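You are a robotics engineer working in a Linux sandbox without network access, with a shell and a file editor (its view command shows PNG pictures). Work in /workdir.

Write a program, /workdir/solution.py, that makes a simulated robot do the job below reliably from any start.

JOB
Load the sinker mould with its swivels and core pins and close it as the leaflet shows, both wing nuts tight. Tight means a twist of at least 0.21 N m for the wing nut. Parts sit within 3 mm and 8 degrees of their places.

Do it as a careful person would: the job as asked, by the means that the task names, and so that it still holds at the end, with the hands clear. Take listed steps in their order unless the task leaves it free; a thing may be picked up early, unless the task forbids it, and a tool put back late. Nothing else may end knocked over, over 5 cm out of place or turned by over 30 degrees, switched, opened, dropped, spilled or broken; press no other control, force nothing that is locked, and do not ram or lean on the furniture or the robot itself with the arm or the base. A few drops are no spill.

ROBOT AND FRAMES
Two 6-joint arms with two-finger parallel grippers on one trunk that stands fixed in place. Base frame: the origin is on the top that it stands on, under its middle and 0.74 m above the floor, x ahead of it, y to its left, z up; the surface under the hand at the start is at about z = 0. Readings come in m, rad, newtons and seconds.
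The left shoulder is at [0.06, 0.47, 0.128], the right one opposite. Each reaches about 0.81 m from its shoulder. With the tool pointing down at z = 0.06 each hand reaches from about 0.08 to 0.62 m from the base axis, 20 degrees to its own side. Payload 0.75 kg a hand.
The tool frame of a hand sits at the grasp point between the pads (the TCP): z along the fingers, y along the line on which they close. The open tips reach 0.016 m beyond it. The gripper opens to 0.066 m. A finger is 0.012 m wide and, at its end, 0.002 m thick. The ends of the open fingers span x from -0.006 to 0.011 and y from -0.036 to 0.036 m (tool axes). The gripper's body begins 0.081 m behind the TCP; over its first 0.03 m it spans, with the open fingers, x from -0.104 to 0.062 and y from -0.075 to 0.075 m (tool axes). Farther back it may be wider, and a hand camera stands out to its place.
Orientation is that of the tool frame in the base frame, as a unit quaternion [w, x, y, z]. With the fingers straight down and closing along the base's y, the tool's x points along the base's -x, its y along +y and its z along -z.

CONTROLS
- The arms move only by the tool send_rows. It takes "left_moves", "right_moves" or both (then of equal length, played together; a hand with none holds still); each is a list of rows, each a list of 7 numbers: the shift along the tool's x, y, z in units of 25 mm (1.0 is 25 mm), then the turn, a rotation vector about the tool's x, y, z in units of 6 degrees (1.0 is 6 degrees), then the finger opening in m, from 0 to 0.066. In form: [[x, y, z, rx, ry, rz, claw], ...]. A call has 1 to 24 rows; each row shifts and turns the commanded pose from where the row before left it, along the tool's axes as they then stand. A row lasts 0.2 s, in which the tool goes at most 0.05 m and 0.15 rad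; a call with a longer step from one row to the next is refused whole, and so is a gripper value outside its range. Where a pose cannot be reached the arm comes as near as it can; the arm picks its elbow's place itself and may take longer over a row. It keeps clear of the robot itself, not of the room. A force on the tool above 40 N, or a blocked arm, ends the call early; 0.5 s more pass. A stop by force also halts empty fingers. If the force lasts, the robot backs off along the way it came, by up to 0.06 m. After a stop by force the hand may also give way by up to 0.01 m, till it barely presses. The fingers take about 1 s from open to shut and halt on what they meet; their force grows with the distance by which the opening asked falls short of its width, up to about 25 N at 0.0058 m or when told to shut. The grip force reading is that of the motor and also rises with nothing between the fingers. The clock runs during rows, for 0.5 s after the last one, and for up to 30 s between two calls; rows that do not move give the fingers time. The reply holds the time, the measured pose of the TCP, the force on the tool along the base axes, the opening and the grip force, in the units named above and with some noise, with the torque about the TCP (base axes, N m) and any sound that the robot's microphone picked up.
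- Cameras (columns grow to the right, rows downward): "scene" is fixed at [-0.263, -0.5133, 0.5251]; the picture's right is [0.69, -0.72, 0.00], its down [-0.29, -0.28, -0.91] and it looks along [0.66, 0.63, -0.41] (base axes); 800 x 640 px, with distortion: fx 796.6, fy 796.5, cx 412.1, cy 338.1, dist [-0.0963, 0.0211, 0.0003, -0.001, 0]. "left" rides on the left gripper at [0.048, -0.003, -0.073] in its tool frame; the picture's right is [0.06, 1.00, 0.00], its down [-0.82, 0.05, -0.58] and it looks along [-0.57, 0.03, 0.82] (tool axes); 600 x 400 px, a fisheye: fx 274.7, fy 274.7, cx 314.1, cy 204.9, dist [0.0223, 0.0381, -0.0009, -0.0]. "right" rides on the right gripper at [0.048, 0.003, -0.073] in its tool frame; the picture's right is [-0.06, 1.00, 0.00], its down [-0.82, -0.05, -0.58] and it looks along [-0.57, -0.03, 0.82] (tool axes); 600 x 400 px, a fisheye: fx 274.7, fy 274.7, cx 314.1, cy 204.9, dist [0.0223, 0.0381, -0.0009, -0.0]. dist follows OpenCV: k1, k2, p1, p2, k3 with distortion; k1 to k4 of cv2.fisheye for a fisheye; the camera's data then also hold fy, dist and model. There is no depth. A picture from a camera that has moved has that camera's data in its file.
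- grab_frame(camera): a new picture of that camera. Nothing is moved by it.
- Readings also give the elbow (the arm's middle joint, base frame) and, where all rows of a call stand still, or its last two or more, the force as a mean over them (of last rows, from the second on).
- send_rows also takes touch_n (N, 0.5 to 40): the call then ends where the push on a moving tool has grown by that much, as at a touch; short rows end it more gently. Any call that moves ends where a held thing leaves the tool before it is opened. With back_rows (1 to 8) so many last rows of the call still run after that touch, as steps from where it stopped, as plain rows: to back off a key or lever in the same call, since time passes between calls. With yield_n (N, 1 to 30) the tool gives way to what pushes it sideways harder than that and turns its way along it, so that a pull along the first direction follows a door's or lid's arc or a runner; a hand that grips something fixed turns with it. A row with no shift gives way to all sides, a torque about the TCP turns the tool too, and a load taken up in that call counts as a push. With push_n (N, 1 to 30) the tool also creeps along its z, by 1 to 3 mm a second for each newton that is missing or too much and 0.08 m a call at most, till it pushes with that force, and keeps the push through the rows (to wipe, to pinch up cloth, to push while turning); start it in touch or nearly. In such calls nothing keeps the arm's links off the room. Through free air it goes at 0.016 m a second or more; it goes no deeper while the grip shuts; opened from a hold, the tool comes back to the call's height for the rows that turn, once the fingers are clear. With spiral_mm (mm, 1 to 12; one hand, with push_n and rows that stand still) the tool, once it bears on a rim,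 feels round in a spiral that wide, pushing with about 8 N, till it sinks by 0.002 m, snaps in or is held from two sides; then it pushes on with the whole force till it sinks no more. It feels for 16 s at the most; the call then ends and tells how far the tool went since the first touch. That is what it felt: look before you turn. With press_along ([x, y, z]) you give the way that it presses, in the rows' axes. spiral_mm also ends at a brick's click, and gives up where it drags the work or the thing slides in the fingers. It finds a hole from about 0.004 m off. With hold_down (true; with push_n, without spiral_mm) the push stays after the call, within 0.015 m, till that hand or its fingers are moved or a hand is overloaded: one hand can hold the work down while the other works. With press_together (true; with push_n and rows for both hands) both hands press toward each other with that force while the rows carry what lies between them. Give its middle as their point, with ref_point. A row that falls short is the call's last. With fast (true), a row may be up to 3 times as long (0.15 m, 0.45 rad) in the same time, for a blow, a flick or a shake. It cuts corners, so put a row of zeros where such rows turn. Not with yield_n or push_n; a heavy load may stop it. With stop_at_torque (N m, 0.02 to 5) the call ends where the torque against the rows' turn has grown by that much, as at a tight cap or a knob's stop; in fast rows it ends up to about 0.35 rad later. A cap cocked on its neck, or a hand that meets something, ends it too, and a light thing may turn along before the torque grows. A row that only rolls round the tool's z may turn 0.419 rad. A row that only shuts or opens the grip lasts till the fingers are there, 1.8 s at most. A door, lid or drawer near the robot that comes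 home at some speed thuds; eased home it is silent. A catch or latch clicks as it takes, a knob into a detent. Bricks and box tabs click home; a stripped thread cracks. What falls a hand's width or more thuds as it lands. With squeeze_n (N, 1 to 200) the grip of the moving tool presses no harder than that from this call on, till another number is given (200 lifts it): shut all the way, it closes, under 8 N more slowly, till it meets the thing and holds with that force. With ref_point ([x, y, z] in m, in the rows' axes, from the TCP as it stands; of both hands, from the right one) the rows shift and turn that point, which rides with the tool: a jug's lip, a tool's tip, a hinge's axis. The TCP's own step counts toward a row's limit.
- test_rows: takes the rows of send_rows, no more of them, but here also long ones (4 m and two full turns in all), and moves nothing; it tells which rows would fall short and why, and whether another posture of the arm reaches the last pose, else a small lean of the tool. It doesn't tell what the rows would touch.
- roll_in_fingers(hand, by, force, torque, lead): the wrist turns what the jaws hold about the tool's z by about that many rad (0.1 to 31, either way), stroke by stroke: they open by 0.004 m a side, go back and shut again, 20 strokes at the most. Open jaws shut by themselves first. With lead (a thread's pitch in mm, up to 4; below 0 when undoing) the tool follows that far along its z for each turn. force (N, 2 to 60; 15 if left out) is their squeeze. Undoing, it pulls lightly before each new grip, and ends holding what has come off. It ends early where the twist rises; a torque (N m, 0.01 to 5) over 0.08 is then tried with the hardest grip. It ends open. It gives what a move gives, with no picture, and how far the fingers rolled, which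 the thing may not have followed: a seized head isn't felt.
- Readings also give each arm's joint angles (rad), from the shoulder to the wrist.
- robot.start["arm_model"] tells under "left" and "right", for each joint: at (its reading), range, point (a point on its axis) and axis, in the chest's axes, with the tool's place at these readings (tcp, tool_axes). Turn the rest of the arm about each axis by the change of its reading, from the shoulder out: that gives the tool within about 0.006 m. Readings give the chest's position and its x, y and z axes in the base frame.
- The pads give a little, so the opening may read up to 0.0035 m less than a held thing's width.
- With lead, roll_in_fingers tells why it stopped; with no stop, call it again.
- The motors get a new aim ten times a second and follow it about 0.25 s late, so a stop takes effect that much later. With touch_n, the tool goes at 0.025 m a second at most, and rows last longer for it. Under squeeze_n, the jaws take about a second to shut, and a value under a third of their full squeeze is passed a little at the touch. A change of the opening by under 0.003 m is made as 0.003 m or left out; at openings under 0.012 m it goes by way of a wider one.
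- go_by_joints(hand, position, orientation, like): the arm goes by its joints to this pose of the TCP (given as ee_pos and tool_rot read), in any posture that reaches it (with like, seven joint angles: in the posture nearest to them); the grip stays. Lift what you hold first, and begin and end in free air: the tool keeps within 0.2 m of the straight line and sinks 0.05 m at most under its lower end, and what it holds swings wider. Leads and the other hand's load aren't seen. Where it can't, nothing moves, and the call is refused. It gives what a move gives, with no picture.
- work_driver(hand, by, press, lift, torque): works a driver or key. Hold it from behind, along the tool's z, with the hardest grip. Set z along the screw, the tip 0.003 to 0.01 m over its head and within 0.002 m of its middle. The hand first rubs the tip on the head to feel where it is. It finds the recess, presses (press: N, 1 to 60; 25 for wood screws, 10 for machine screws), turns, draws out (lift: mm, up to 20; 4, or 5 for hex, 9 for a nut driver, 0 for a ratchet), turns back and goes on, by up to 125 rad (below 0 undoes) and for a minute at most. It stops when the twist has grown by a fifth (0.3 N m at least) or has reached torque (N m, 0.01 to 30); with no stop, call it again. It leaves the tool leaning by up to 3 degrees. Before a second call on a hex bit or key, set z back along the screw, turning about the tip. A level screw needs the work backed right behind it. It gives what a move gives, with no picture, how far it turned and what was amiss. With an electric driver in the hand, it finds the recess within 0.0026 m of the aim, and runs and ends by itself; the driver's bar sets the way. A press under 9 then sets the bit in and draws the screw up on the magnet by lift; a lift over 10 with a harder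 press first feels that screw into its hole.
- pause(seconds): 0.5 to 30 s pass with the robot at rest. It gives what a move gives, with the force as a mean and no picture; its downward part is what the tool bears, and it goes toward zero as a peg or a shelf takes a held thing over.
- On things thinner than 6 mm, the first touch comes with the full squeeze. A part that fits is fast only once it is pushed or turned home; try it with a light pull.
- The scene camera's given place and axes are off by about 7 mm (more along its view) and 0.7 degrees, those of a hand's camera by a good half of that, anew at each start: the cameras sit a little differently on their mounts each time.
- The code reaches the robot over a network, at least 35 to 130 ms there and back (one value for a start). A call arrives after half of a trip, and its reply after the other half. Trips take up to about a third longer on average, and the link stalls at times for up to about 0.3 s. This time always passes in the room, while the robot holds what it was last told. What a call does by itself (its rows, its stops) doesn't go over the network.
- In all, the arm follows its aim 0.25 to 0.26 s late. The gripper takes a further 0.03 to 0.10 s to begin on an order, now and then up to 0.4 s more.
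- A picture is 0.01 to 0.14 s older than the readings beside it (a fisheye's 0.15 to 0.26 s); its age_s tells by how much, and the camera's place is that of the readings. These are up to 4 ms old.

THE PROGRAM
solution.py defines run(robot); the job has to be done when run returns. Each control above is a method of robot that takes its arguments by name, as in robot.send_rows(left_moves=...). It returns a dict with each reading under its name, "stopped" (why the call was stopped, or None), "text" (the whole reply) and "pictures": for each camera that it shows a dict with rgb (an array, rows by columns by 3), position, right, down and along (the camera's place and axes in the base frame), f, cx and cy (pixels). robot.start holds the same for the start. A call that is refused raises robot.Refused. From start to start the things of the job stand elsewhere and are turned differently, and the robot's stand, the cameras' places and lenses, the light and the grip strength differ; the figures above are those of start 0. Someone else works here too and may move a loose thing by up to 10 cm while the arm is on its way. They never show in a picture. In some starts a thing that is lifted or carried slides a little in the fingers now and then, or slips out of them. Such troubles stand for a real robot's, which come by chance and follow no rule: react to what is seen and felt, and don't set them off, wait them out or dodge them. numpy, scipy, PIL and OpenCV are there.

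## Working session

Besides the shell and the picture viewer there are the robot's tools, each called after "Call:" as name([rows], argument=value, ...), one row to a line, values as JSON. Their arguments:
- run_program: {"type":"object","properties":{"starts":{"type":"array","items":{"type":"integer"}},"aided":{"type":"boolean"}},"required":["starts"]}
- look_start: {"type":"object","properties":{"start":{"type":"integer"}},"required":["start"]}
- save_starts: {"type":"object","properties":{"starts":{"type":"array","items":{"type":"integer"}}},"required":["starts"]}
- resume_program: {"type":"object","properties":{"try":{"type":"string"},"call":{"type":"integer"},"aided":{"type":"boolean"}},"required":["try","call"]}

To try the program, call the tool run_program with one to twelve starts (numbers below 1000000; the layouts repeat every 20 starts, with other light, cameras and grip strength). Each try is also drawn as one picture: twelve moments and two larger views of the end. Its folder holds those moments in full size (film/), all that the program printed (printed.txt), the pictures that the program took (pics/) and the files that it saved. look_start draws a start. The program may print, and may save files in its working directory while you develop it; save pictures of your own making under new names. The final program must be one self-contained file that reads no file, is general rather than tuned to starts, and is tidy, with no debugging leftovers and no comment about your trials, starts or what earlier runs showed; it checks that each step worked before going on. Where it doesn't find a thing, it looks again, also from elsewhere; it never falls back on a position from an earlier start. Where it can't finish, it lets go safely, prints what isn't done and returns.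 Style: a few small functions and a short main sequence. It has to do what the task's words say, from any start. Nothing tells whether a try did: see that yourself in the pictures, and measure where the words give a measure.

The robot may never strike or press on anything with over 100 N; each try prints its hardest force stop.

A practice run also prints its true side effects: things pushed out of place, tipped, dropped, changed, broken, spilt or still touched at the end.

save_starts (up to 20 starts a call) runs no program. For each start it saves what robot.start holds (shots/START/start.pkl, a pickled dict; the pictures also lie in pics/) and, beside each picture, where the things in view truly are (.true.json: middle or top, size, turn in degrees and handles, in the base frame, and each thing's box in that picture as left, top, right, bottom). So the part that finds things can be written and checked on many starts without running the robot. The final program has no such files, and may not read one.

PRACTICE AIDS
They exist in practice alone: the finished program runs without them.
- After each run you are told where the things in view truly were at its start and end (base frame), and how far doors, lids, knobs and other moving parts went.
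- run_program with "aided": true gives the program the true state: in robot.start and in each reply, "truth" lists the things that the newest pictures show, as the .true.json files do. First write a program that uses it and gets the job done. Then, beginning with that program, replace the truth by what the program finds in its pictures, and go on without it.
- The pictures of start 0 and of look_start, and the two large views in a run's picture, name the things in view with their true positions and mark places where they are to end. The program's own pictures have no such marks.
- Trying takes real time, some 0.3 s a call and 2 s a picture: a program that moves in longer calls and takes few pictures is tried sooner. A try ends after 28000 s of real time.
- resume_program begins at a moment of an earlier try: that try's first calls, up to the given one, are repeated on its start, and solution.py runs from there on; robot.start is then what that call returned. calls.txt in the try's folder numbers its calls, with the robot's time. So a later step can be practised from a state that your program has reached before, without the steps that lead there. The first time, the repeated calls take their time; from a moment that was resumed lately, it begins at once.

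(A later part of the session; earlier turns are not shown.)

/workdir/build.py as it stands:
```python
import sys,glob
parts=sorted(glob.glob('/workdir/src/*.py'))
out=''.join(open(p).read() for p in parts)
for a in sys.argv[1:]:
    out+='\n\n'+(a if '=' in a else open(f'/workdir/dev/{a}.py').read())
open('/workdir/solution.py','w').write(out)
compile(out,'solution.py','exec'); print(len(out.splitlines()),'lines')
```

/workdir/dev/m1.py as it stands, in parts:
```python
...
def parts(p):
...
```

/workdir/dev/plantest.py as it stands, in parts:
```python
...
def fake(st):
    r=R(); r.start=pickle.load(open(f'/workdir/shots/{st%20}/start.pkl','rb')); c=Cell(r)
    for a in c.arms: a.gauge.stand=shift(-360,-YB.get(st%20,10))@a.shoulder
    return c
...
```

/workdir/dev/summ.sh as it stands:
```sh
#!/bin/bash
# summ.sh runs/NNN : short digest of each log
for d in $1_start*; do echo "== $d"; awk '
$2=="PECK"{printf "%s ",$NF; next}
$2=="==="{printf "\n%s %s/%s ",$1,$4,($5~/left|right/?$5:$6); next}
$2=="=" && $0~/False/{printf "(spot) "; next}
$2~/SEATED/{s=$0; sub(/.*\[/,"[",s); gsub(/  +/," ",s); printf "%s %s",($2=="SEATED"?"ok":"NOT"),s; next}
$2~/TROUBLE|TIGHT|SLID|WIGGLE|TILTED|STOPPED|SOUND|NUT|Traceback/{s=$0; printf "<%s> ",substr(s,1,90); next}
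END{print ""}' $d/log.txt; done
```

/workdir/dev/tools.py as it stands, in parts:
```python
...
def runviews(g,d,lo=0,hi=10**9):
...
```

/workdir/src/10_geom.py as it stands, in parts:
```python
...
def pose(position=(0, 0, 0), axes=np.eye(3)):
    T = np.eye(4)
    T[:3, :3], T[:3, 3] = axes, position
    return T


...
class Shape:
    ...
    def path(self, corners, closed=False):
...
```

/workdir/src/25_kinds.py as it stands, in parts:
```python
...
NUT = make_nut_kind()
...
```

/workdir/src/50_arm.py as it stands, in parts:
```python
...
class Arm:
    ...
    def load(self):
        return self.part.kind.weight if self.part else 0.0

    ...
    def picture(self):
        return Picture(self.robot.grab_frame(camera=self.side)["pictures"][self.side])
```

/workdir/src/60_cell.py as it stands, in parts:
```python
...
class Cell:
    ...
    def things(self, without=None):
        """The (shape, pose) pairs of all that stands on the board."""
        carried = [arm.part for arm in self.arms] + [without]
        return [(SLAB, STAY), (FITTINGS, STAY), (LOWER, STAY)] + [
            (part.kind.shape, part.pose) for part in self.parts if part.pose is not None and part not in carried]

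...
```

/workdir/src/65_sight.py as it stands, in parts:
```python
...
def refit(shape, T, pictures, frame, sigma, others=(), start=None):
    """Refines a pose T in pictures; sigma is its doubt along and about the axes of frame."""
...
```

```bash
cd /workdir; cat > /tmp/t12.py <<'EOF'
import sys; sys.path.insert(0,'/workdir/dev')
from plantest import *
import plantest
g=vars(plantest)
V={v['n']:v for v in runviews(g,'/workdir/runs/036_start72')}
print(sorted(V)[:80])
c=fake(72)
T=pickle.load(open('/workdir/dev/nut12.pkl','rb')); print(T)
for p,P in zip(c.parts,V[157]['poses']): p.pose=P
print([None if p.pose is None else p.pose[:3,3].round() for p in c.parts[10:]])
c.parts[13].pose=None
for pair in ((157,159),(242,244)):
    pics=[picture(g,V[n]) for n in pair]
    print(pair, refit(NUT.shape,T,pics,pose(T[:3,3]),(1,1,1,3,3,3),c.things())[1])
EOF
python3 /tmp/t12.py
```

```text
[23, 25, 27, 29, 31, 33, 35, 37, 40, 42, 44, 46, 49, 51, 53, 55, 57, 59, 61, 63, 66, 69, 74, 76, 78, 80, 82, 84, 86, 88, 90, 92, 94, 96, 98, 100, 102, 104, 106, 108, 110, 112, 115, 117, 119, 121, 123, 125, 127, 129, 131, 133, 135, 137, 139, 141, 144, 146, 148, 150, 153, 155, 157, 159, 161, 163, 165, 167, 171, 173, 175, 177, 179, 181, 183, 185, 188, 190, 192, 194]
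[[  -0.57   -0.81    0.13  157.76]
 [   0.23   -0.31   -0.92 -325.4 ]
 [   0.79   -0.49    0.36    8.62]
 [   0.      0.      0.      1.  ]]
[array([  -8., -158.,   22.]), array([  55., -157.,   23.]), None, array([ -20., -343.,   27.])]
(157, 159) 0.6123623790345999
(242, 244) 0.703406262036897
```

```bash
cd /workdir; python3 build.py dbg full && python3 dev/smoke.py; rm -rf /tmp/src_bak2; cp -r src /tmp/src_bak2; df -h /workdir /tmp | tail -2; du -sh runs; free -m
```

```text
1891 lines
undefined: set()
unknown attrs: set()
unused: {'load_state'}
/dev/vda        252G  4.6G   77G   6% /
/dev/vda        252G  4.6G   77G   6% /
2.9G	runs
               total        used        free      shared  buff/cache   available
Mem:            3984         352        3523          13         342        3632
Swap:              0           0           0
```

Call:
run_program(starts=[92,98,83,84,85,89])

```text
start 92: the program ran to its end; ended at 1737 s after 1096 calls; force stops 0; side effects: none; picture: runs/037_start92/film.png
truly, at the start (base frame, m): locating dowel middle [0.445, 0.34, 0.035], turned -90.0 degrees; locating dowel middle [0.445, 0.3, 0.035], turned -90.0 degrees; barrel swivel middle [0.275, 0.265, 0.03], turned -90.0 degrees; barrel swivel middle [0.275, 0.22, 0.03], turned -90.0 degrees; barrel swivel middle [0.275, 0.175, 0.03], turned -90.0 degrees; core pin middle [0.289, -0.155, 0.031], turned -90.0 degrees; core pin middle [0.289, -0.2, 0.031], turned -90.0 degrees; core pin middle [0.289, -0.245, 0.031], turned -90.0 degrees; upper mould half middle [0.37, 0.265, 0.047], turned -90.0 degrees; sprue plate middle [0.455, -0.245, 0.03], turned -90.0 degrees; spacer collar middle [0.352, -0.149, 0.023], turned -117.0 degrees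; spacer collar middle [0.415, -0.147, 0.023], turned -13.0 degrees; wing nut middle [0.519, -0.31, 0.009], turned -64.0 degrees; wing nut middle [0.333, -0.334, 0.023], turned -76.0 degrees; lower mould half middle [0.393, 0.01, 0.049], turned -90.0 degrees; mould project board middle [0.36, 0.01, 0.017], turned -90.0 degrees
truly, at the end (base frame, m): locating dowel middle [0.426, 0.109, 0.038], turned -62.0 degrees; locating dowel middle [0.429, -0.087, 0.038], turned 180.0 degrees; barrel swivel middle [0.371, 0.081, 0.037], turned 90.0 degrees; barrel swivel middle [0.371, 0.052, 0.037], turned -89.0 degrees; barrel swivel middle [0.371, 0.025, 0.037], turned -89.0 degrees; core pin middle [0.395, -0.003, 0.036], turned -89.0 degrees; core pin middle [0.396, -0.031, 0.036], turned -89.0 degrees; core pin middle [0.397, -0.059, 0.036], turned -89.0 degrees; upper mould half middle [0.41, 0.011, 0.059], turned -89.0 degrees; sprue plate middle [0.402, 0.011, 0.056], turned -89.0 degrees; spacer collar middle [0.403, -0.086, 0.064], turned -139.0 degrees; spacer collar middle [0.401, 0.109, 0.064], turned -28.0 degrees; wing nut middle [0.4, 0.109, 0.077], turned -27.0 degrees; wing nut middle [0.403, -0.087, 0.077], turned 148.0 degrees; blue fishing t-shirt middle [0.405, -0.509, 0.035], its own corners (two of the hem, then the upper outer ends) [[0.41, -0.428, 0.002], [0.428, -0.504, 0.001], [0.307, -0.525, 0.001], [0.478, -0.448, 0.003]], the middle of its top edge [0.352, -0.601, 0.002], 17% lying open
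The mould is loaded and closed, and both wing nuts are tight.
calls 1096 time 3038 cpu 147 MB 349

start 98: the program ran to its end; ended at 1630 s after 1020 calls; force stops 0; side effects: none; picture: runs/037_start98/film.png
truly, at the start (base frame, m): locating dowel middle [0.445, 0.44, 0.035], turned -90.0 degrees; locating dowel middle [0.445, 0.4, 0.035], turned -90.0 degrees; barrel swivel middle [0.275, 0.365, 0.03], turned -90.0 degrees; barrel swivel middle [0.275, 0.32, 0.03], turned -90.0 degrees; barrel swivel middle [0.275, 0.275, 0.03], turned -90.0 degrees; core pin middle [0.289, -0.055, 0.031], turned -90.0 degrees; core pin middle [0.289, -0.1, 0.031], turned -90.0 degrees; core pin middle [0.289, -0.145, 0.031], turned -90.0 degrees; upper mould half middle [0.37, 0.365, 0.047], turned -90.0 degrees; sprue plate middle [0.455, -0.145, 0.03], turned -90.0 degrees; spacer collar middle [0.316, 0.098, 0.023], turned 50.0 degrees; spacer collar middle [0.469, 0.01, 0.023], turned -101.0 degrees; wing nut middle [0.55, -0.174, 0.009], turned 80.0 degrees; wing nut middle [0.344, -0.213, 0.023], turned 111.0 degrees; lower mould half middle [0.393, 0.11, 0.049], turned -90.0 degrees; mould project board middle [0.36, 0.11, 0.017], turned -90.0 degrees
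truly, at the end (base frame, m): locating dowel middle [0.426, 0.209, 0.038], turned -123.0 degrees; locating dowel middle [0.426, 0.013, 0.038], turned -77.0 degrees; barrel swivel middle [0.372, 0.181, 0.037], turned 90.0 degrees; barrel swivel middle [0.371, 0.152, 0.037], turned -90.0 degrees; barrel swivel middle [0.371, 0.125, 0.037], turned -90.0 degrees; core pin middle [0.395, 0.097, 0.036], turned -90.0 degrees; core pin middle [0.394, 0.069, 0.036], turned -90.0 degrees; core pin middle [0.396, 0.041, 0.036], turned -90.0 degrees; upper mould half middle [0.409, 0.11, 0.059], turned -90.0 degrees; sprue plate middle [0.401, 0.111, 0.056], turned 90.0 degrees; spacer collar middle [0.402, 0.209, 0.064], turned 66.0 degrees; spacer collar middle [0.402, 0.012, 0.064], turned 166.0 degrees; wing nut middle [0.401, 0.209, 0.077], turned 155.0 degrees; wing nut middle [0.401, 0.013, 0.077], turned -27.0 degrees; blue fishing t-shirt middle [0.405, -0.409, 0.035], its own corners (two of the hem, then the upper outer ends) [[0.41, -0.328, 0.002], [0.428, -0.404, 0.001], [0.307, -0.425, 0.001], [0.478, -0.348, 0.003]], the middle of its top edge [0.352, -0.501, 0.002], 17% lying open; lower mould half middle [0.392, 0.111, 0.049], turned -90.0 degrees
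The mould is loaded and closed, and both wing nuts are tight.
calls 1020 time 3038 cpu 222 MB 347

start 83: the program ran to its end; ended at 1596 s after 1048 calls; force stops 0; side effects: none; picture: runs/037_start83/film.png
truly, at the start (base frame, m): locating dowel middle [0.445, 0.34, 0.035], turned -90.0 degrees; locating dowel middle [0.445, 0.3, 0.035], turned -90.0 degrees; barrel swivel middle [0.275, 0.265, 0.03], turned -90.0 degrees; barrel swivel middle [0.275, 0.22, 0.03], turned -90.0 degrees; barrel swivel middle [0.275, 0.175, 0.03], turned -90.0 degrees; core pin middle [0.289, -0.155, 0.031], turned -90.0 degrees; core pin middle [0.289, -0.2, 0.031], turned -90.0 degrees; core pin middle [0.289, -0.245, 0.031], turned -90.0 degrees; upper mould half middle [0.37, 0.265, 0.047], turned -90.0 degrees; sprue plate middle [0.455, -0.245, 0.03], turned -90.0 degrees; spacer collar middle [0.477, 0.025, 0.023], turned 121.0 degrees; spacer collar middle [0.481, 0.086, 0.023], turned -75.0 degrees; wing nut middle [0.328, -0.344, 0.023], turned 156.0 degrees; wing nut middle [0.414, -0.278, 0.023], turned 122.0 degrees; lower mould half middle [0.393, 0.01, 0.049], turned -90.0 degrees; mould project board middle [0.36, 0.01, 0.017], turned -90.0 degrees
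truly, at the end (base frame, m): locating dowel middle [0.427, 0.109, 0.038], turned -56.0 degrees; locating dowel middle [0.428, -0.087, 0.038], turned 166.0 degrees; barrel swivel middle [0.371, 0.08, 0.037], turned 91.0 degrees; barrel swivel middle [0.372, 0.052, 0.037], turned -89.0 degrees; barrel swivel middle [0.372, 0.024, 0.037], turned -90.0 degrees; core pin middle [0.397, -0.003, 0.036], turned -90.0 degrees; core pin middle [0.397, -0.031, 0.036], turned -89.0 degrees; core pin middle [0.398, -0.059, 0.036], turned -89.0 degrees; upper mould half middle [0.411, 0.012, 0.059], turned -89.0 degrees; sprue plate middle [0.403, 0.01, 0.056], turned -89.0 degrees; spacer collar middle [0.402, 0.109, 0.064], turned -131.0 degrees; spacer collar middle [0.403, -0.087, 0.064], turned -144.0 degrees; wing nut middle [0.404, -0.087, 0.077], turned 162.0 degrees; wing nut middle [0.402, 0.109, 0.077], turned -25.0 degrees; blue fishing t-shirt middle [0.405, -0.509, 0.035], its own corners (two of the hem, then the upper outer ends) [[0.41, -0.428, 0.002], [0.428, -0.504, 0.001], [0.307, -0.525, 0.001], [0.478, -0.448, 0.003]], the middle of its top edge [0.352, -0.601, 0.002], 17% lying open
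The mould is loaded and closed, and both wing nuts are tight.
calls 1048 time 2848 cpu 131 MB 320

start 84: the program ran to its end; ended at 1582 s after 1028 calls; force stops 0; side effects: none; picture: runs/037_start84/film.png
truly, at the start (base frame, m): locating dowel middle [0.445, 0.34, 0.035], turned -90.0 degrees; locating dowel middle [0.445, 0.3, 0.035], turned -90.0 degrees; barrel swivel middle [0.275, 0.265, 0.03], turned -90.0 degrees; barrel swivel middle [0.275, 0.22, 0.03], turned -90.0 degrees; barrel swivel middle [0.275, 0.175, 0.03], turned -90.0 degrees; core pin middle [0.289, -0.155, 0.031], turned -90.0 degrees; core pin middle [0.289, -0.2, 0.031], turned -90.0 degrees; core pin middle [0.289, -0.245, 0.031], turned -90.0 degrees; upper mould half middle [0.37, 0.265, 0.047], turned -90.0 degrees; sprue plate middle [0.455, -0.245, 0.03], turned -90.0 degrees; spacer collar middle [0.504, -0.063, 0.023], turned -117.0 degrees; spacer collar middle [0.493, -0.206, 0.023], turned 160.0 degrees; wing nut middle [0.499, -0.323, 0.023], turned -167.0 degrees; wing nut middle [0.326, -0.295, 0.023], turned 51.0 degrees; lower mould half middle [0.393, 0.01, 0.049], turned -90.0 degrees; mould project board middle [0.36, 0.01, 0.017], turned -90.0 degrees
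truly, at the end (base frame, m): locating dowel middle [0.427, 0.109, 0.038], turned -90.0 degrees; locating dowel middle [0.428, -0.087, 0.038], turned -171.0 degrees; barrel swivel middle [0.372, 0.081, 0.037], turned 91.0 degrees; barrel swivel middle [0.372, 0.052, 0.037], turned -90.0 degrees; barrel swivel middle [0.372, 0.025, 0.037], turned -89.0 degrees; core pin middle [0.397, -0.004, 0.036], turned -90.0 degrees; core pin middle [0.397, -0.06, 0.036], turned -90.0 degrees; upper mould half middle [0.41, 0.011, 0.059], turned -90.0 degrees; sprue plate middle [0.403, 0.01, 0.056], turned -90.0 degrees; spacer collar middle [0.402, -0.087, 0.064], turned -150.0 degrees; spacer collar middle [0.402, 0.109, 0.064], turned 93.0 degrees; wing nut middle [0.403, -0.087, 0.077], turned 155.0 degrees; wing nut middle [0.403, 0.109, 0.077], turned -21.0 degrees; blue fishing t-shirt middle [0.405, -0.509, 0.035], its own corners (two of the hem, then the upper outer ends) [[0.41, -0.428, 0.002], [0.428, -0.504, 0.001], [0.307, -0.525, 0.001], [0.478, -0.448, 0.003]], the middle of its top edge [0.352, -0.601, 0.002], 17% lying open
The mould is loaded and closed, and both wing nuts are tight.
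calls 1028 time 2834 cpu 124 MB 315

start 85: the program ran to its end; ended at 1463 s after 941 calls; force stops 0; side effects: none; picture: runs/037_start85/film.png
truly, at the start (base frame, m): locating dowel middle [0.445, 0.39, 0.035], turned -90.0 degrees; locating dowel middle [0.445, 0.35, 0.035], turned -90.0 degrees; barrel swivel middle [0.275, 0.315, 0.03], turned -90.0 degrees; barrel swivel middle [0.275, 0.27, 0.03], turned -90.0 degrees; barrel swivel middle [0.275, 0.225, 0.03], turned -90.0 degrees; core pin middle [0.289, -0.105, 0.031], turned -90.0 degrees; core pin middle [0.289, -0.15, 0.031], turned -90.0 degrees; core pin middle [0.289, -0.195, 0.031], turned -90.0 degrees; upper mould half middle [0.37, 0.315, 0.047], turned -90.0 degrees; sprue plate middle [0.455, -0.195, 0.03], turned -90.0 degrees; spacer collar middle [0.31, 0.044, 0.023], turned -162.0 degrees; spacer collar middle [0.486, 0.045, 0.023], turned -134.0 degrees; wing nut middle [0.359, -0.22, 0.023], turned 142.0 degrees; wing nut middle [0.385, -0.275, 0.027], turned -90.0 degrees; lower mould half middle [0.393, 0.06, 0.049], turned -90.0 degrees; mould project board middle [0.36, 0.06, 0.017], turned -90.0 degrees
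truly, at the end (base frame, m): locating dowel middle [0.427, 0.161, 0.038], turned -94.0 degrees; locating dowel middle [0.429, -0.035, 0.038], turned 145.0 degrees; barrel swivel middle [0.372, 0.131, 0.037], turned 91.0 degrees; barrel swivel middle [0.373, 0.103, 0.037], turned -89.0 degrees; barrel swivel middle [0.373, 0.075, 0.037], turned -89.0 degrees; core pin middle [0.398, 0.048, 0.036], turned -89.0 degrees; core pin middle [0.397, 0.02, 0.036], turned -89.0 degrees; core pin middle [0.397, -0.008, 0.036], turned -88.0 degrees; upper mould half middle [0.411, 0.062, 0.059], turned -89.0 degrees; sprue plate middle [0.403, 0.063, 0.056], turned -89.0 degrees; spacer collar middle [0.401, 0.16, 0.064], turned -117.0 degrees; spacer collar middle [0.404, -0.036, 0.064], turned 176.0 degrees; wing nut middle [0.401, 0.16, 0.077], turned -23.0 degrees; wing nut middle [0.404, -0.036, 0.077], turned -20.0 degrees; blue fishing t-shirt middle [0.405, -0.459, 0.035], its own corners (two of the hem, then the upper outer ends) [[0.41, -0.378, 0.002], [0.428, -0.454, 0.001], [0.307, -0.475, 0.001], [0.478, -0.398, 0.003]], the middle of its top edge [0.353, -0.551, 0.002], 17% lying open; lower mould half middle [0.394, 0.062, 0.049], turned -89.0 degrees
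The mould is loaded and closed, and both wing nuts are tight.
calls 941 time 2770 cpu 114 MB 344

start 89: the program ran to its end; ended at 2087 s after 1235 calls; force stops 0; side effects: none; picture: runs/037_start89/film.png
truly, at the start (base frame, m): locating dowel middle [0.445, 0.34, 0.035], turned -90.0 degrees; locating dowel middle [0.445, 0.3, 0.035], turned -90.0 degrees; barrel swivel middle [0.275, 0.265, 0.03], turned -90.0 degrees; barrel swivel middle [0.275, 0.22, 0.03], turned -90.0 degrees; barrel swivel middle [0.275, 0.175, 0.03], turned -90.0 degrees; core pin middle [0.289, -0.155, 0.031], turned -90.0 degrees; core pin middle [0.289, -0.2, 0.031], turned -90.0 degrees; core pin middle [0.289, -0.245, 0.031], turned -90.0 degrees; upper mould half middle [0.37, 0.265, 0.047], turned -90.0 degrees; sprue plate middle [0.455, -0.245, 0.03], turned -90.0 degrees; spacer collar middle [0.318, -0.042, 0.023], turned -145.0 degrees; spacer collar middle [0.466, 0.022, 0.023], turned -1.0 degrees; wing nut middle [0.299, -0.304, 0.023], turned 15.0 degrees; wing nut middle [0.337, -0.347, 0.023], turned 99.0 degrees; lower mould half middle [0.393, 0.01, 0.049], turned -90.0 degrees; mould project board middle [0.36, 0.01, 0.017], turned -90.0 degrees
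truly, at the end (base frame, m): locating dowel middle [0.433, 0.112, 0.038], turned -79.0 degrees; locating dowel middle [0.433, -0.084, 0.038], turned -167.0 degrees; barrel swivel middle [0.378, 0.084, 0.037], turned 90.0 degrees; barrel swivel middle [0.377, 0.056, 0.037], turned -90.0 degrees; barrel swivel middle [0.378, 0.027, 0.037], turned -90.0 degrees; core pin middle [0.402, 0.0, 0.036], turned -90.0 degrees; core pin middle [0.402, -0.028, 0.036], turned -90.0 degrees; core pin middle [0.402, -0.056, 0.036], turned -90.0 degrees; upper mould half middle [0.416, 0.014, 0.059], turned -90.0 degrees; sprue plate middle [0.408, 0.014, 0.056], turned -90.0 degrees; spacer collar middle [0.408, -0.084, 0.064], turned 154.0 degrees; spacer collar middle [0.408, 0.112, 0.064], turned 55.0 degrees; wing nut middle [0.408, 0.112, 0.077], turned -23.0 degrees; wing nut middle [0.408, -0.084, 0.077], turned 153.0 degrees; blue fishing t-shirt middle [0.402, -0.511, 0.033], its own corners (two of the hem, then the upper outer ends) [[0.41, -0.428, 0.002], [0.428, -0.504, 0.001], [0.307, -0.525, 0.001], [0.478, -0.448, 0.003]], the middle of its top edge [0.352, -0.601, 0.002], 18% lying open
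The mould is loaded and closed, and both wing nuts are tight.
calls 1235 time 3855 cpu 278 MB 323
```

```bash
cd /workdir; bash dev/summ.sh runs/037 | cut -c1-330; ls runs/037_start84 | grep -v '^[ovs][0-9]'
```

```text
== runs/037_start83

69 dowel/left (spot) 1.1 
104 dowel/right 0.6 ok [-0.2 0.17 0.44] 0.2 deg
149 dowel/left < 170 SLID? 1> 0.4 ok [-0.37 0.03 0.68] 0.5 deg
195 swivel/left 0.3 ok [-0.68 -0.47 0.25] 1.1 deg
230 swivel/left 0.1 ok [-0.56 -0.13 0.04] 0.1 deg
263 swivel/left < 282 SLID? 1> 3.2! 1.6 ok [-0.95 -0.41 0.27] 0.7 deg
323 core/right -0.8 ok [ 0.21 -0.18 -0.58] 0.5 deg
358 core/right -0.5 ok [-0.55 -0.46 -0.27] 1.4 deg
398 core/right -0.7 ok [ 0.12 -0.32 -0.31] 1.2 degok [-0.58 -0.67 -0.16] 0.3 degok [-0.43 -0.32 -0.02] 0.3 degok [-0.61 -0.46 0.03] 0.2 degok [ 0.49 -0.18 -0.51] 0.4 degok [-0.33 -0.56 -0.48] 0.8 degok [-0.15 -0.44 -0.44] 2.1 deg
443 upper/left < 473 SLID? 1> < 478 WIGGLE> < 484 WIGGLE> 0.7 ok [0.27 0.58 0.7 ] 0.3 deg
495 sprue/right < 554 WIGGLE> 2.3 ok [ 0.05 -0.21 0.69] 1.0 deg
563 collar/left 0.5 ok [0.78 0.01 0.22] 0.5 deg
611 collar/left (spot) 0.6 
641 collar/right 0.6 ok [-0.19 0.31 0.66] 0.2 deg
687 wing/right (spot) -0.4 
719 wing/left 0.5 ok [-0.15 0.22 0.48] 0.4 deg
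759 screw/left < 855 STOPPED send_rows stopped in row 12 (left hand): the torque grew by the amount asked;> < 859   TIGHT q 0.25 twist 0.53 idle 0.09 open 11.0 [42.02 99.11 82.72]> 
865 wing/right (spot) 0.7 
900 wing/right 1.5 ok [-0.22 -0.03 0.71] 0.8 deg
939 screw/right < 965 STOPPED send_rows stopped in row 1 (right hand): the held thing left the tool; the co> <1038 STOPPED send_rows stopped in row 23 (right hand): the torque grew by the amount asked> <1041   TIGHT q 1.69 twist 0.51 idle 0.09 open 12.0 [ 42.62 -96.32  79.99]> 
== runs/037_start84

63 dowel/left (spot) 1.8 
97 dowel/right 14.3! < 137 SLID? 1> 1.2 ok [-0.14 0.15 -0.1 ] 0.2 deg
167 dowel/left 0.9 ok [ 0.12 -0.05 1.06] 0.2 deg
213 swivel/left 1.7 ok [-0.13 0.08 0.58] 0.7 deg
254 swivel/left 0.5 ok [-0.45 -0.35 0.36] 0.7 deg
287 swivel/left 1.1 ok [-0.44 0.34 0.41] 0.9 deg
323 core/right < 340 SLID? 1> < 342 SLID? 2> 0.5 ok [-0.1 -0.36 -0.85] 0.6 deg
363 core/right 0.7 ok [-1.21 -0.13 -0.71] 1.8 deg
393 core/right -0.3 ok [ 0.19 -0.42 -0.21] 0.3 degok [-0.22 -0.54 0.06] 1.6 degok [-0.21 -0.62 0.02] 0.1 degok [-0.22 0.3 0.07] 1.1 degok [-0.07 -0.5 -0.59] 0.3 degok [-1. -0.31 -0.59] 0.9 degok [-0.17 -0.54 -0.45] 1.4 deg
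436 upper/left < 476 WIGGLE> < 482 WIGGLE> 0.9 ok [0.14 0.76 0.63] 0.2 deg
493 sprue/right < 511 SLID? 1> < 531 WIGGLE> 1.4 ok [ 0.41 -0.18 0.7 ] 0.3 deg
547 collar/right (spot) 1.2 
580 collar/left 0.7 ok [-0.05 0.62 0.71] 1.1 deg
630 collar/right < 649 SLID? 1> < 651 SLID? 2> 1.2 ok [ 0.28 -0.7 -0.12] 0.7 deg
689 wing/right (spot) -0.7 
720 wing/left 0.5 ok [0.19 0.26 0.53] 1.2 deg
757 screw/left < 854 STOPPED send_rows stopped in row 12 (left hand): the torque grew by the amount asked;> < 857   TIGHT q 0.13 twist 0.47 idle 0.09 open 11.1 [41.87 99.71 80.2 ]> 
863 wing/right (spot) < 881 SLID? 1> -1.0 
897 wing/right 1.0 ok [ 0.46 -0.01 0.12] 0.8 deg
929 screw/right <1018 STOPPED send_rows stopped in row 22 (right hand): the torque grew by the amount asked> <1021   TIGHT q 1.55 twist 0.52 idle 0.09 open 9.9 [ 36.6  -91.52  79.26]> 
== runs/037_start85

63 dowel/left (spot) 1.2 
100 dowel/right 0.1 ok [-0.1 0.36 -0.28] 0.2 deg
138 dowel/left < 158 SLID? 1> 1.1 ok [-0.29 -0.03 0.82] 0.2 deg
181 swivel/left 1.7 ok [ 0.91 -0.88 0.54] 1.8 deg
216 swivel/left 0.5 ok [ 0.18 -0.41 0.17] 0.8 deg
249 swivel/left 1.2 ok [-0.54 -0.29 0.25] 0.7 deg
284 core/left 0.6 ok [-0.05 -0.33 -0.76] 1.6 deg
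317 core/right 0.4 ok [-1.23 0.3 -0.55] 0.7 deg
369 core/right -0.3 ok [ 0.39 -0.34 -0.59] 1.4 degok [ 0.85 -1.02 0.57] 1.3 degok [ 0.15 -0.62 0.23] 1.2 degok [-0.51 -0.43 -0.02] 0.5 degok [-0.16 -0.31 -0.83] 0.5 degok [-1.19 0.41 -0.54] 0.5 degok [ 0.55 -0.45 -0.71] 0.4 deg
413 upper/left < 431 SLID? 1> < 433 SLID? 2> < 449 WIGGLE> 0.6 ok [ 0.51 -0.28 0.58] 0.2 deg
460 sprue/right 1.2 ok [0.28 0.28 0.56] 1.1 deg
523 collar/left 0.9 ok [-0.05 0.05 0.29] 1.0 deg
565 collar/left 0.6 ok [-0.41 0.03 -0.05] 0.9 deg
609 wing/right (spot) 0.7 
642 wing/left 2.2 ok [0.02 0.03 0.35] 1.4 deg
693 screw/left < 789 STOPPED send_rows stopped in row 12 (left hand): the torque grew by the amount asked;> < 792   TIGHT q 0.22 twist 0.56 idle 0.09 open 10.6 [39.49 99.24 81.52]> 
798 wing/right 0.7 ok [ 0.3 0.16 -0.14] 0.8 deg
833 screw/right < 862 STOPPED send_rows stopped in row 1 (right hand): the held thing left the tool; the co> < 875 STOPPED send_rows stopped in row 1 (right hand): the held thing left the tool; the co> < 931 STOPPED send_rows stopped in row 23 (right hand): the torque grew by the amount asked> < 934   TIGHT q 1.74 twist 0.49 idl
== runs/037_start89

159 dowel/left (spot) 0.9 
194 dowel/right 1.3 ok [0.26 0.06 0.57] 0.2 deg
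239 dowel/left < 259 SLID? 1> 12.6! < 284 SLID? 1> 0.7 ok [-0.29 0.2 2.7 ] 0.1 deg
315 swivel/left 0.7 ok [ 0.22 -0.65 0.18] 1.0 deg
352 swivel/left 0.6 ok [-0.45 0.12 0.05] 0.6 deg
384 swivel/left < 403 SLID? 1> 0.2 ok [-0.23 0.53 0.22] 1.5 deg
420 core/right -1.1 ok [-0.98 -0.07 -0.67] 0.5 deg
474 core/right 0.1 ok [-0.32 -0.14 -0.46] 1.0 deg
520 core/right -0.1 ok [ 0.87 0.08 -0.18] 1.4 degok [ 0.29 -0.92 -0.34] 0.9 degok [-0.37 0.02 0.02] 0.8 degok [-0.09 0.5 0.13] 0.5 degok [-0.73 -0.09 -0.67] 0.4 degok [-0.23 -0.15 -0.38] 1.5 degok [ 0.19 0.06 -0.43] 0.8 deg
570 upper/left < 600 SLID? 1> < 606 WIGGLE> < 612 WIGGLE> 0.9 ok [0.16 0.78 0.5 ] 0.3 deg
625 sprue/right < 663 SLID? 1> < 670 WIGGLE> 1.1 ok [ 0.01 -0.38 0.43] 1.0 deg
679 collar/right (spot) 0.6 
711 collar/left 0.6 ok [-0.03 0.5 0.92] 1.5 deg
756 collar/right 0.2 ok [ 0.34 -0.43 0.74] 1.0 deg
799 wing/right (spot) 0.8 
833 wing/left 0.7 ok [-0.08 0.24 0.45] 0.9 deg
875 screw/left < 976 STOPPED send_rows stopped in row 12 (left hand): the torque grew by the amount asked;> < 979   TIGHT q 0.18 twist 0.48 idle 0.08 open 10.6 [ 41.98 100.35  79.82]> 
985 wing/right (spot) 0.7 
1019 wing/right 5.4! 5.1! 4.6! 1.0 ok [ 0.18 0.01 -0.05] 1.1 deg
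1117 screw/right <1167 STOPPED send_rows stopped in row 24 (right hand): the held thing left the tool; the c> <1226 STOPPED send_rows stopped in row 23 (right hand): the torque grew by the amount asked> <1228   TIGHT q 1.59 twist 0.58 idle 0.08 open 7.2 [ 38.64 -88.32  77.91]> 
== runs/037_start92

63 dowel/left (spot) 0.5 
96 dowel/right 1.0 ok [-0.15 -0.13 0.62] 0.2 deg
135 dowel/left < 152 SLID? 1> < 154 SLID? 2> (spot) < 156 SLID? 1> 4.7 
173 dowel/left < 188 SLID? 1> < 190 SLID? 2> 16.3! 2.4 ok [-0.26 -0.39 -0.17] 0.4 deg
236 swivel/left 0.2 ok [-0.15 -0.02 0.09] 0.6 deg
274 swivel/left 0.5 ok [-0.12 -0.06 0.33] 0.2 deg
305 swivel/left 1.7 ok [-0.42 -0.52 0.78] 1.8 deg
349 core/right 0.7 ok [-1.64 -0.08 -0.48] 0.5 deg
391 core/right -1.9 ok [-1.03 0.27 -0.35] 1.4 deg
427 core/right 0.0 ok [-0.3 -0.4 -0.23] 1.1 degok [-0.25 -0.27 -0.22] 0.4 degok [ 0.05 -0.38 -0.16] 0.6 degok [-0.08 -0.68 0.52] 1.7 degok [-1.22 -0.04 -0.45] 0.7 degok [-0.66 0.23 -0.4 ] 1.4 degok [-0.56 -0.74 -0.46] 0.6 deg
484 upper/left < 513 SLID? 1> < 519 WIGGLE> 2.3 ok [0.14 0.06 1.63] 1.5 deg
538 sprue/right < 578 WIGGLE> 1.0 ok [-0.12 -0. 0.24] 0.2 deg
583 collar/right (spot) 1.9 
617 collar/left 0.6 ok [0.17 0.54 1.19] 1.0 deg
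656 collar/right 0.8 ok [-0.21 0.09 0.76] 0.5 deg
697 wing/right < 726 TROUBLE the wing nut is not where it was> 
741 wing/right (spot) 0.2 
774 wing/left 0.9 ok [-0.25 0.28 0.54] 2.2 deg
811 screw/left < 909 STOPPED send_rows stopped in row 12 (left hand): the torque grew by the amount asked;> < 914   TIGHT q 0.29 twist 0.56 idle 0.10 open 10.7 [40.66 98.08 81.88]> 
920 wing/right (spot) < 950 SLID? 1> 0.5 
965 wing/right 1.2 ok [ 0.12 -0.5 1.31] 1.6 deg
1002 screw/right <1086 STOPPED send_rows stopped in row 22 (right hand): the torque grew by the amount asked> <1089   TIGHT q 1.58 twist 0.61 idle 0.12 open 7.8 [ 35.51 -90.55  77.97]> 
== runs/037_start98

80 dowel/left 1.2 ok [-0.04 -0.09 -0.86] 0.0 deg
127 dowel/left < 146 SLID? 1> 0.5 ok [0.11 0.19 2.75] 0.3 deg
169 swivel/left 1.1 ok [-0.84 0.02 0.36] 0.5 deg
206 swivel/left 0.7 ok [ 0.12 -0.42 0.2 ] 0.4 deg
238 swivel/left 0.4 ok [0.3 0.17 0.3 ] 0.6 deg
271 core/left -0.1 ok [-0.68 0.21 -0.55] 1.6 deg
305 core/left -0.6 ok [-1.69 0.01 -0.39] 1.7 deg
338 core/right -1.8 ok [ 0.87 0.04 -0. ] 0.1 degok [-0.78 -0.29 0.25] 1.2 degok [ 0.17 -0.53 -0.02] 0.3 degok [0.55 0.01 0.12] 0.8 degok [-0.57 0.17 -0.56] 0.5 degok [-1.41 -0.15 -0.66] 0.6 degok [ 0.6 0.24 -0.52] 0.6 deg
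384 upper/left < 430 WIGGLE> 1.1 ok [ 0.27 -0.3 0.45] 0.2 deg
440 sprue/right (spot) 0.7 
475 sprue/left 1.1 ok [-0.07 0.33 0.57] 0.4 deg
522 collar/left < 543 SLID? 1> 0.7 ok [ 0.46 0.74 -0.23] 0.8 deg
572 collar/left < 587 SLID? 1> < 589 SLID? 2> 1.1 ok [-0.28 0.4 -0.47] 1.2 deg
634 wing/right (spot) 0.9 
671 wing/left 0.2 ok [0.22 0.22 0.12] 1.7 deg
720 screw/left < 817 STOPPED send_rows stopped in row 13 (left hand): the torque grew by the amount asked;> < 821   TIGHT q 0.36 twist 0.49 idle 0.11 open 10.5 [41.77 99.19 82.37]> 
827 wing/right (spot) 0.0 
859 wing/left 0.9 ok [ 0.24 -0.02 0.15] 0.8 deg
914 screw/left <1010 STOPPED send_rows stopped in row 11 (left hand): the torque grew by the amount asked;> <1013   TIGHT q 0.03 twist 0.47 idle 0.11 open 10.7 [ 41.84 -96.53  80.85]> 
calls.txt
film
film.png
log.txt
pics
printed.txt
solution.py
```

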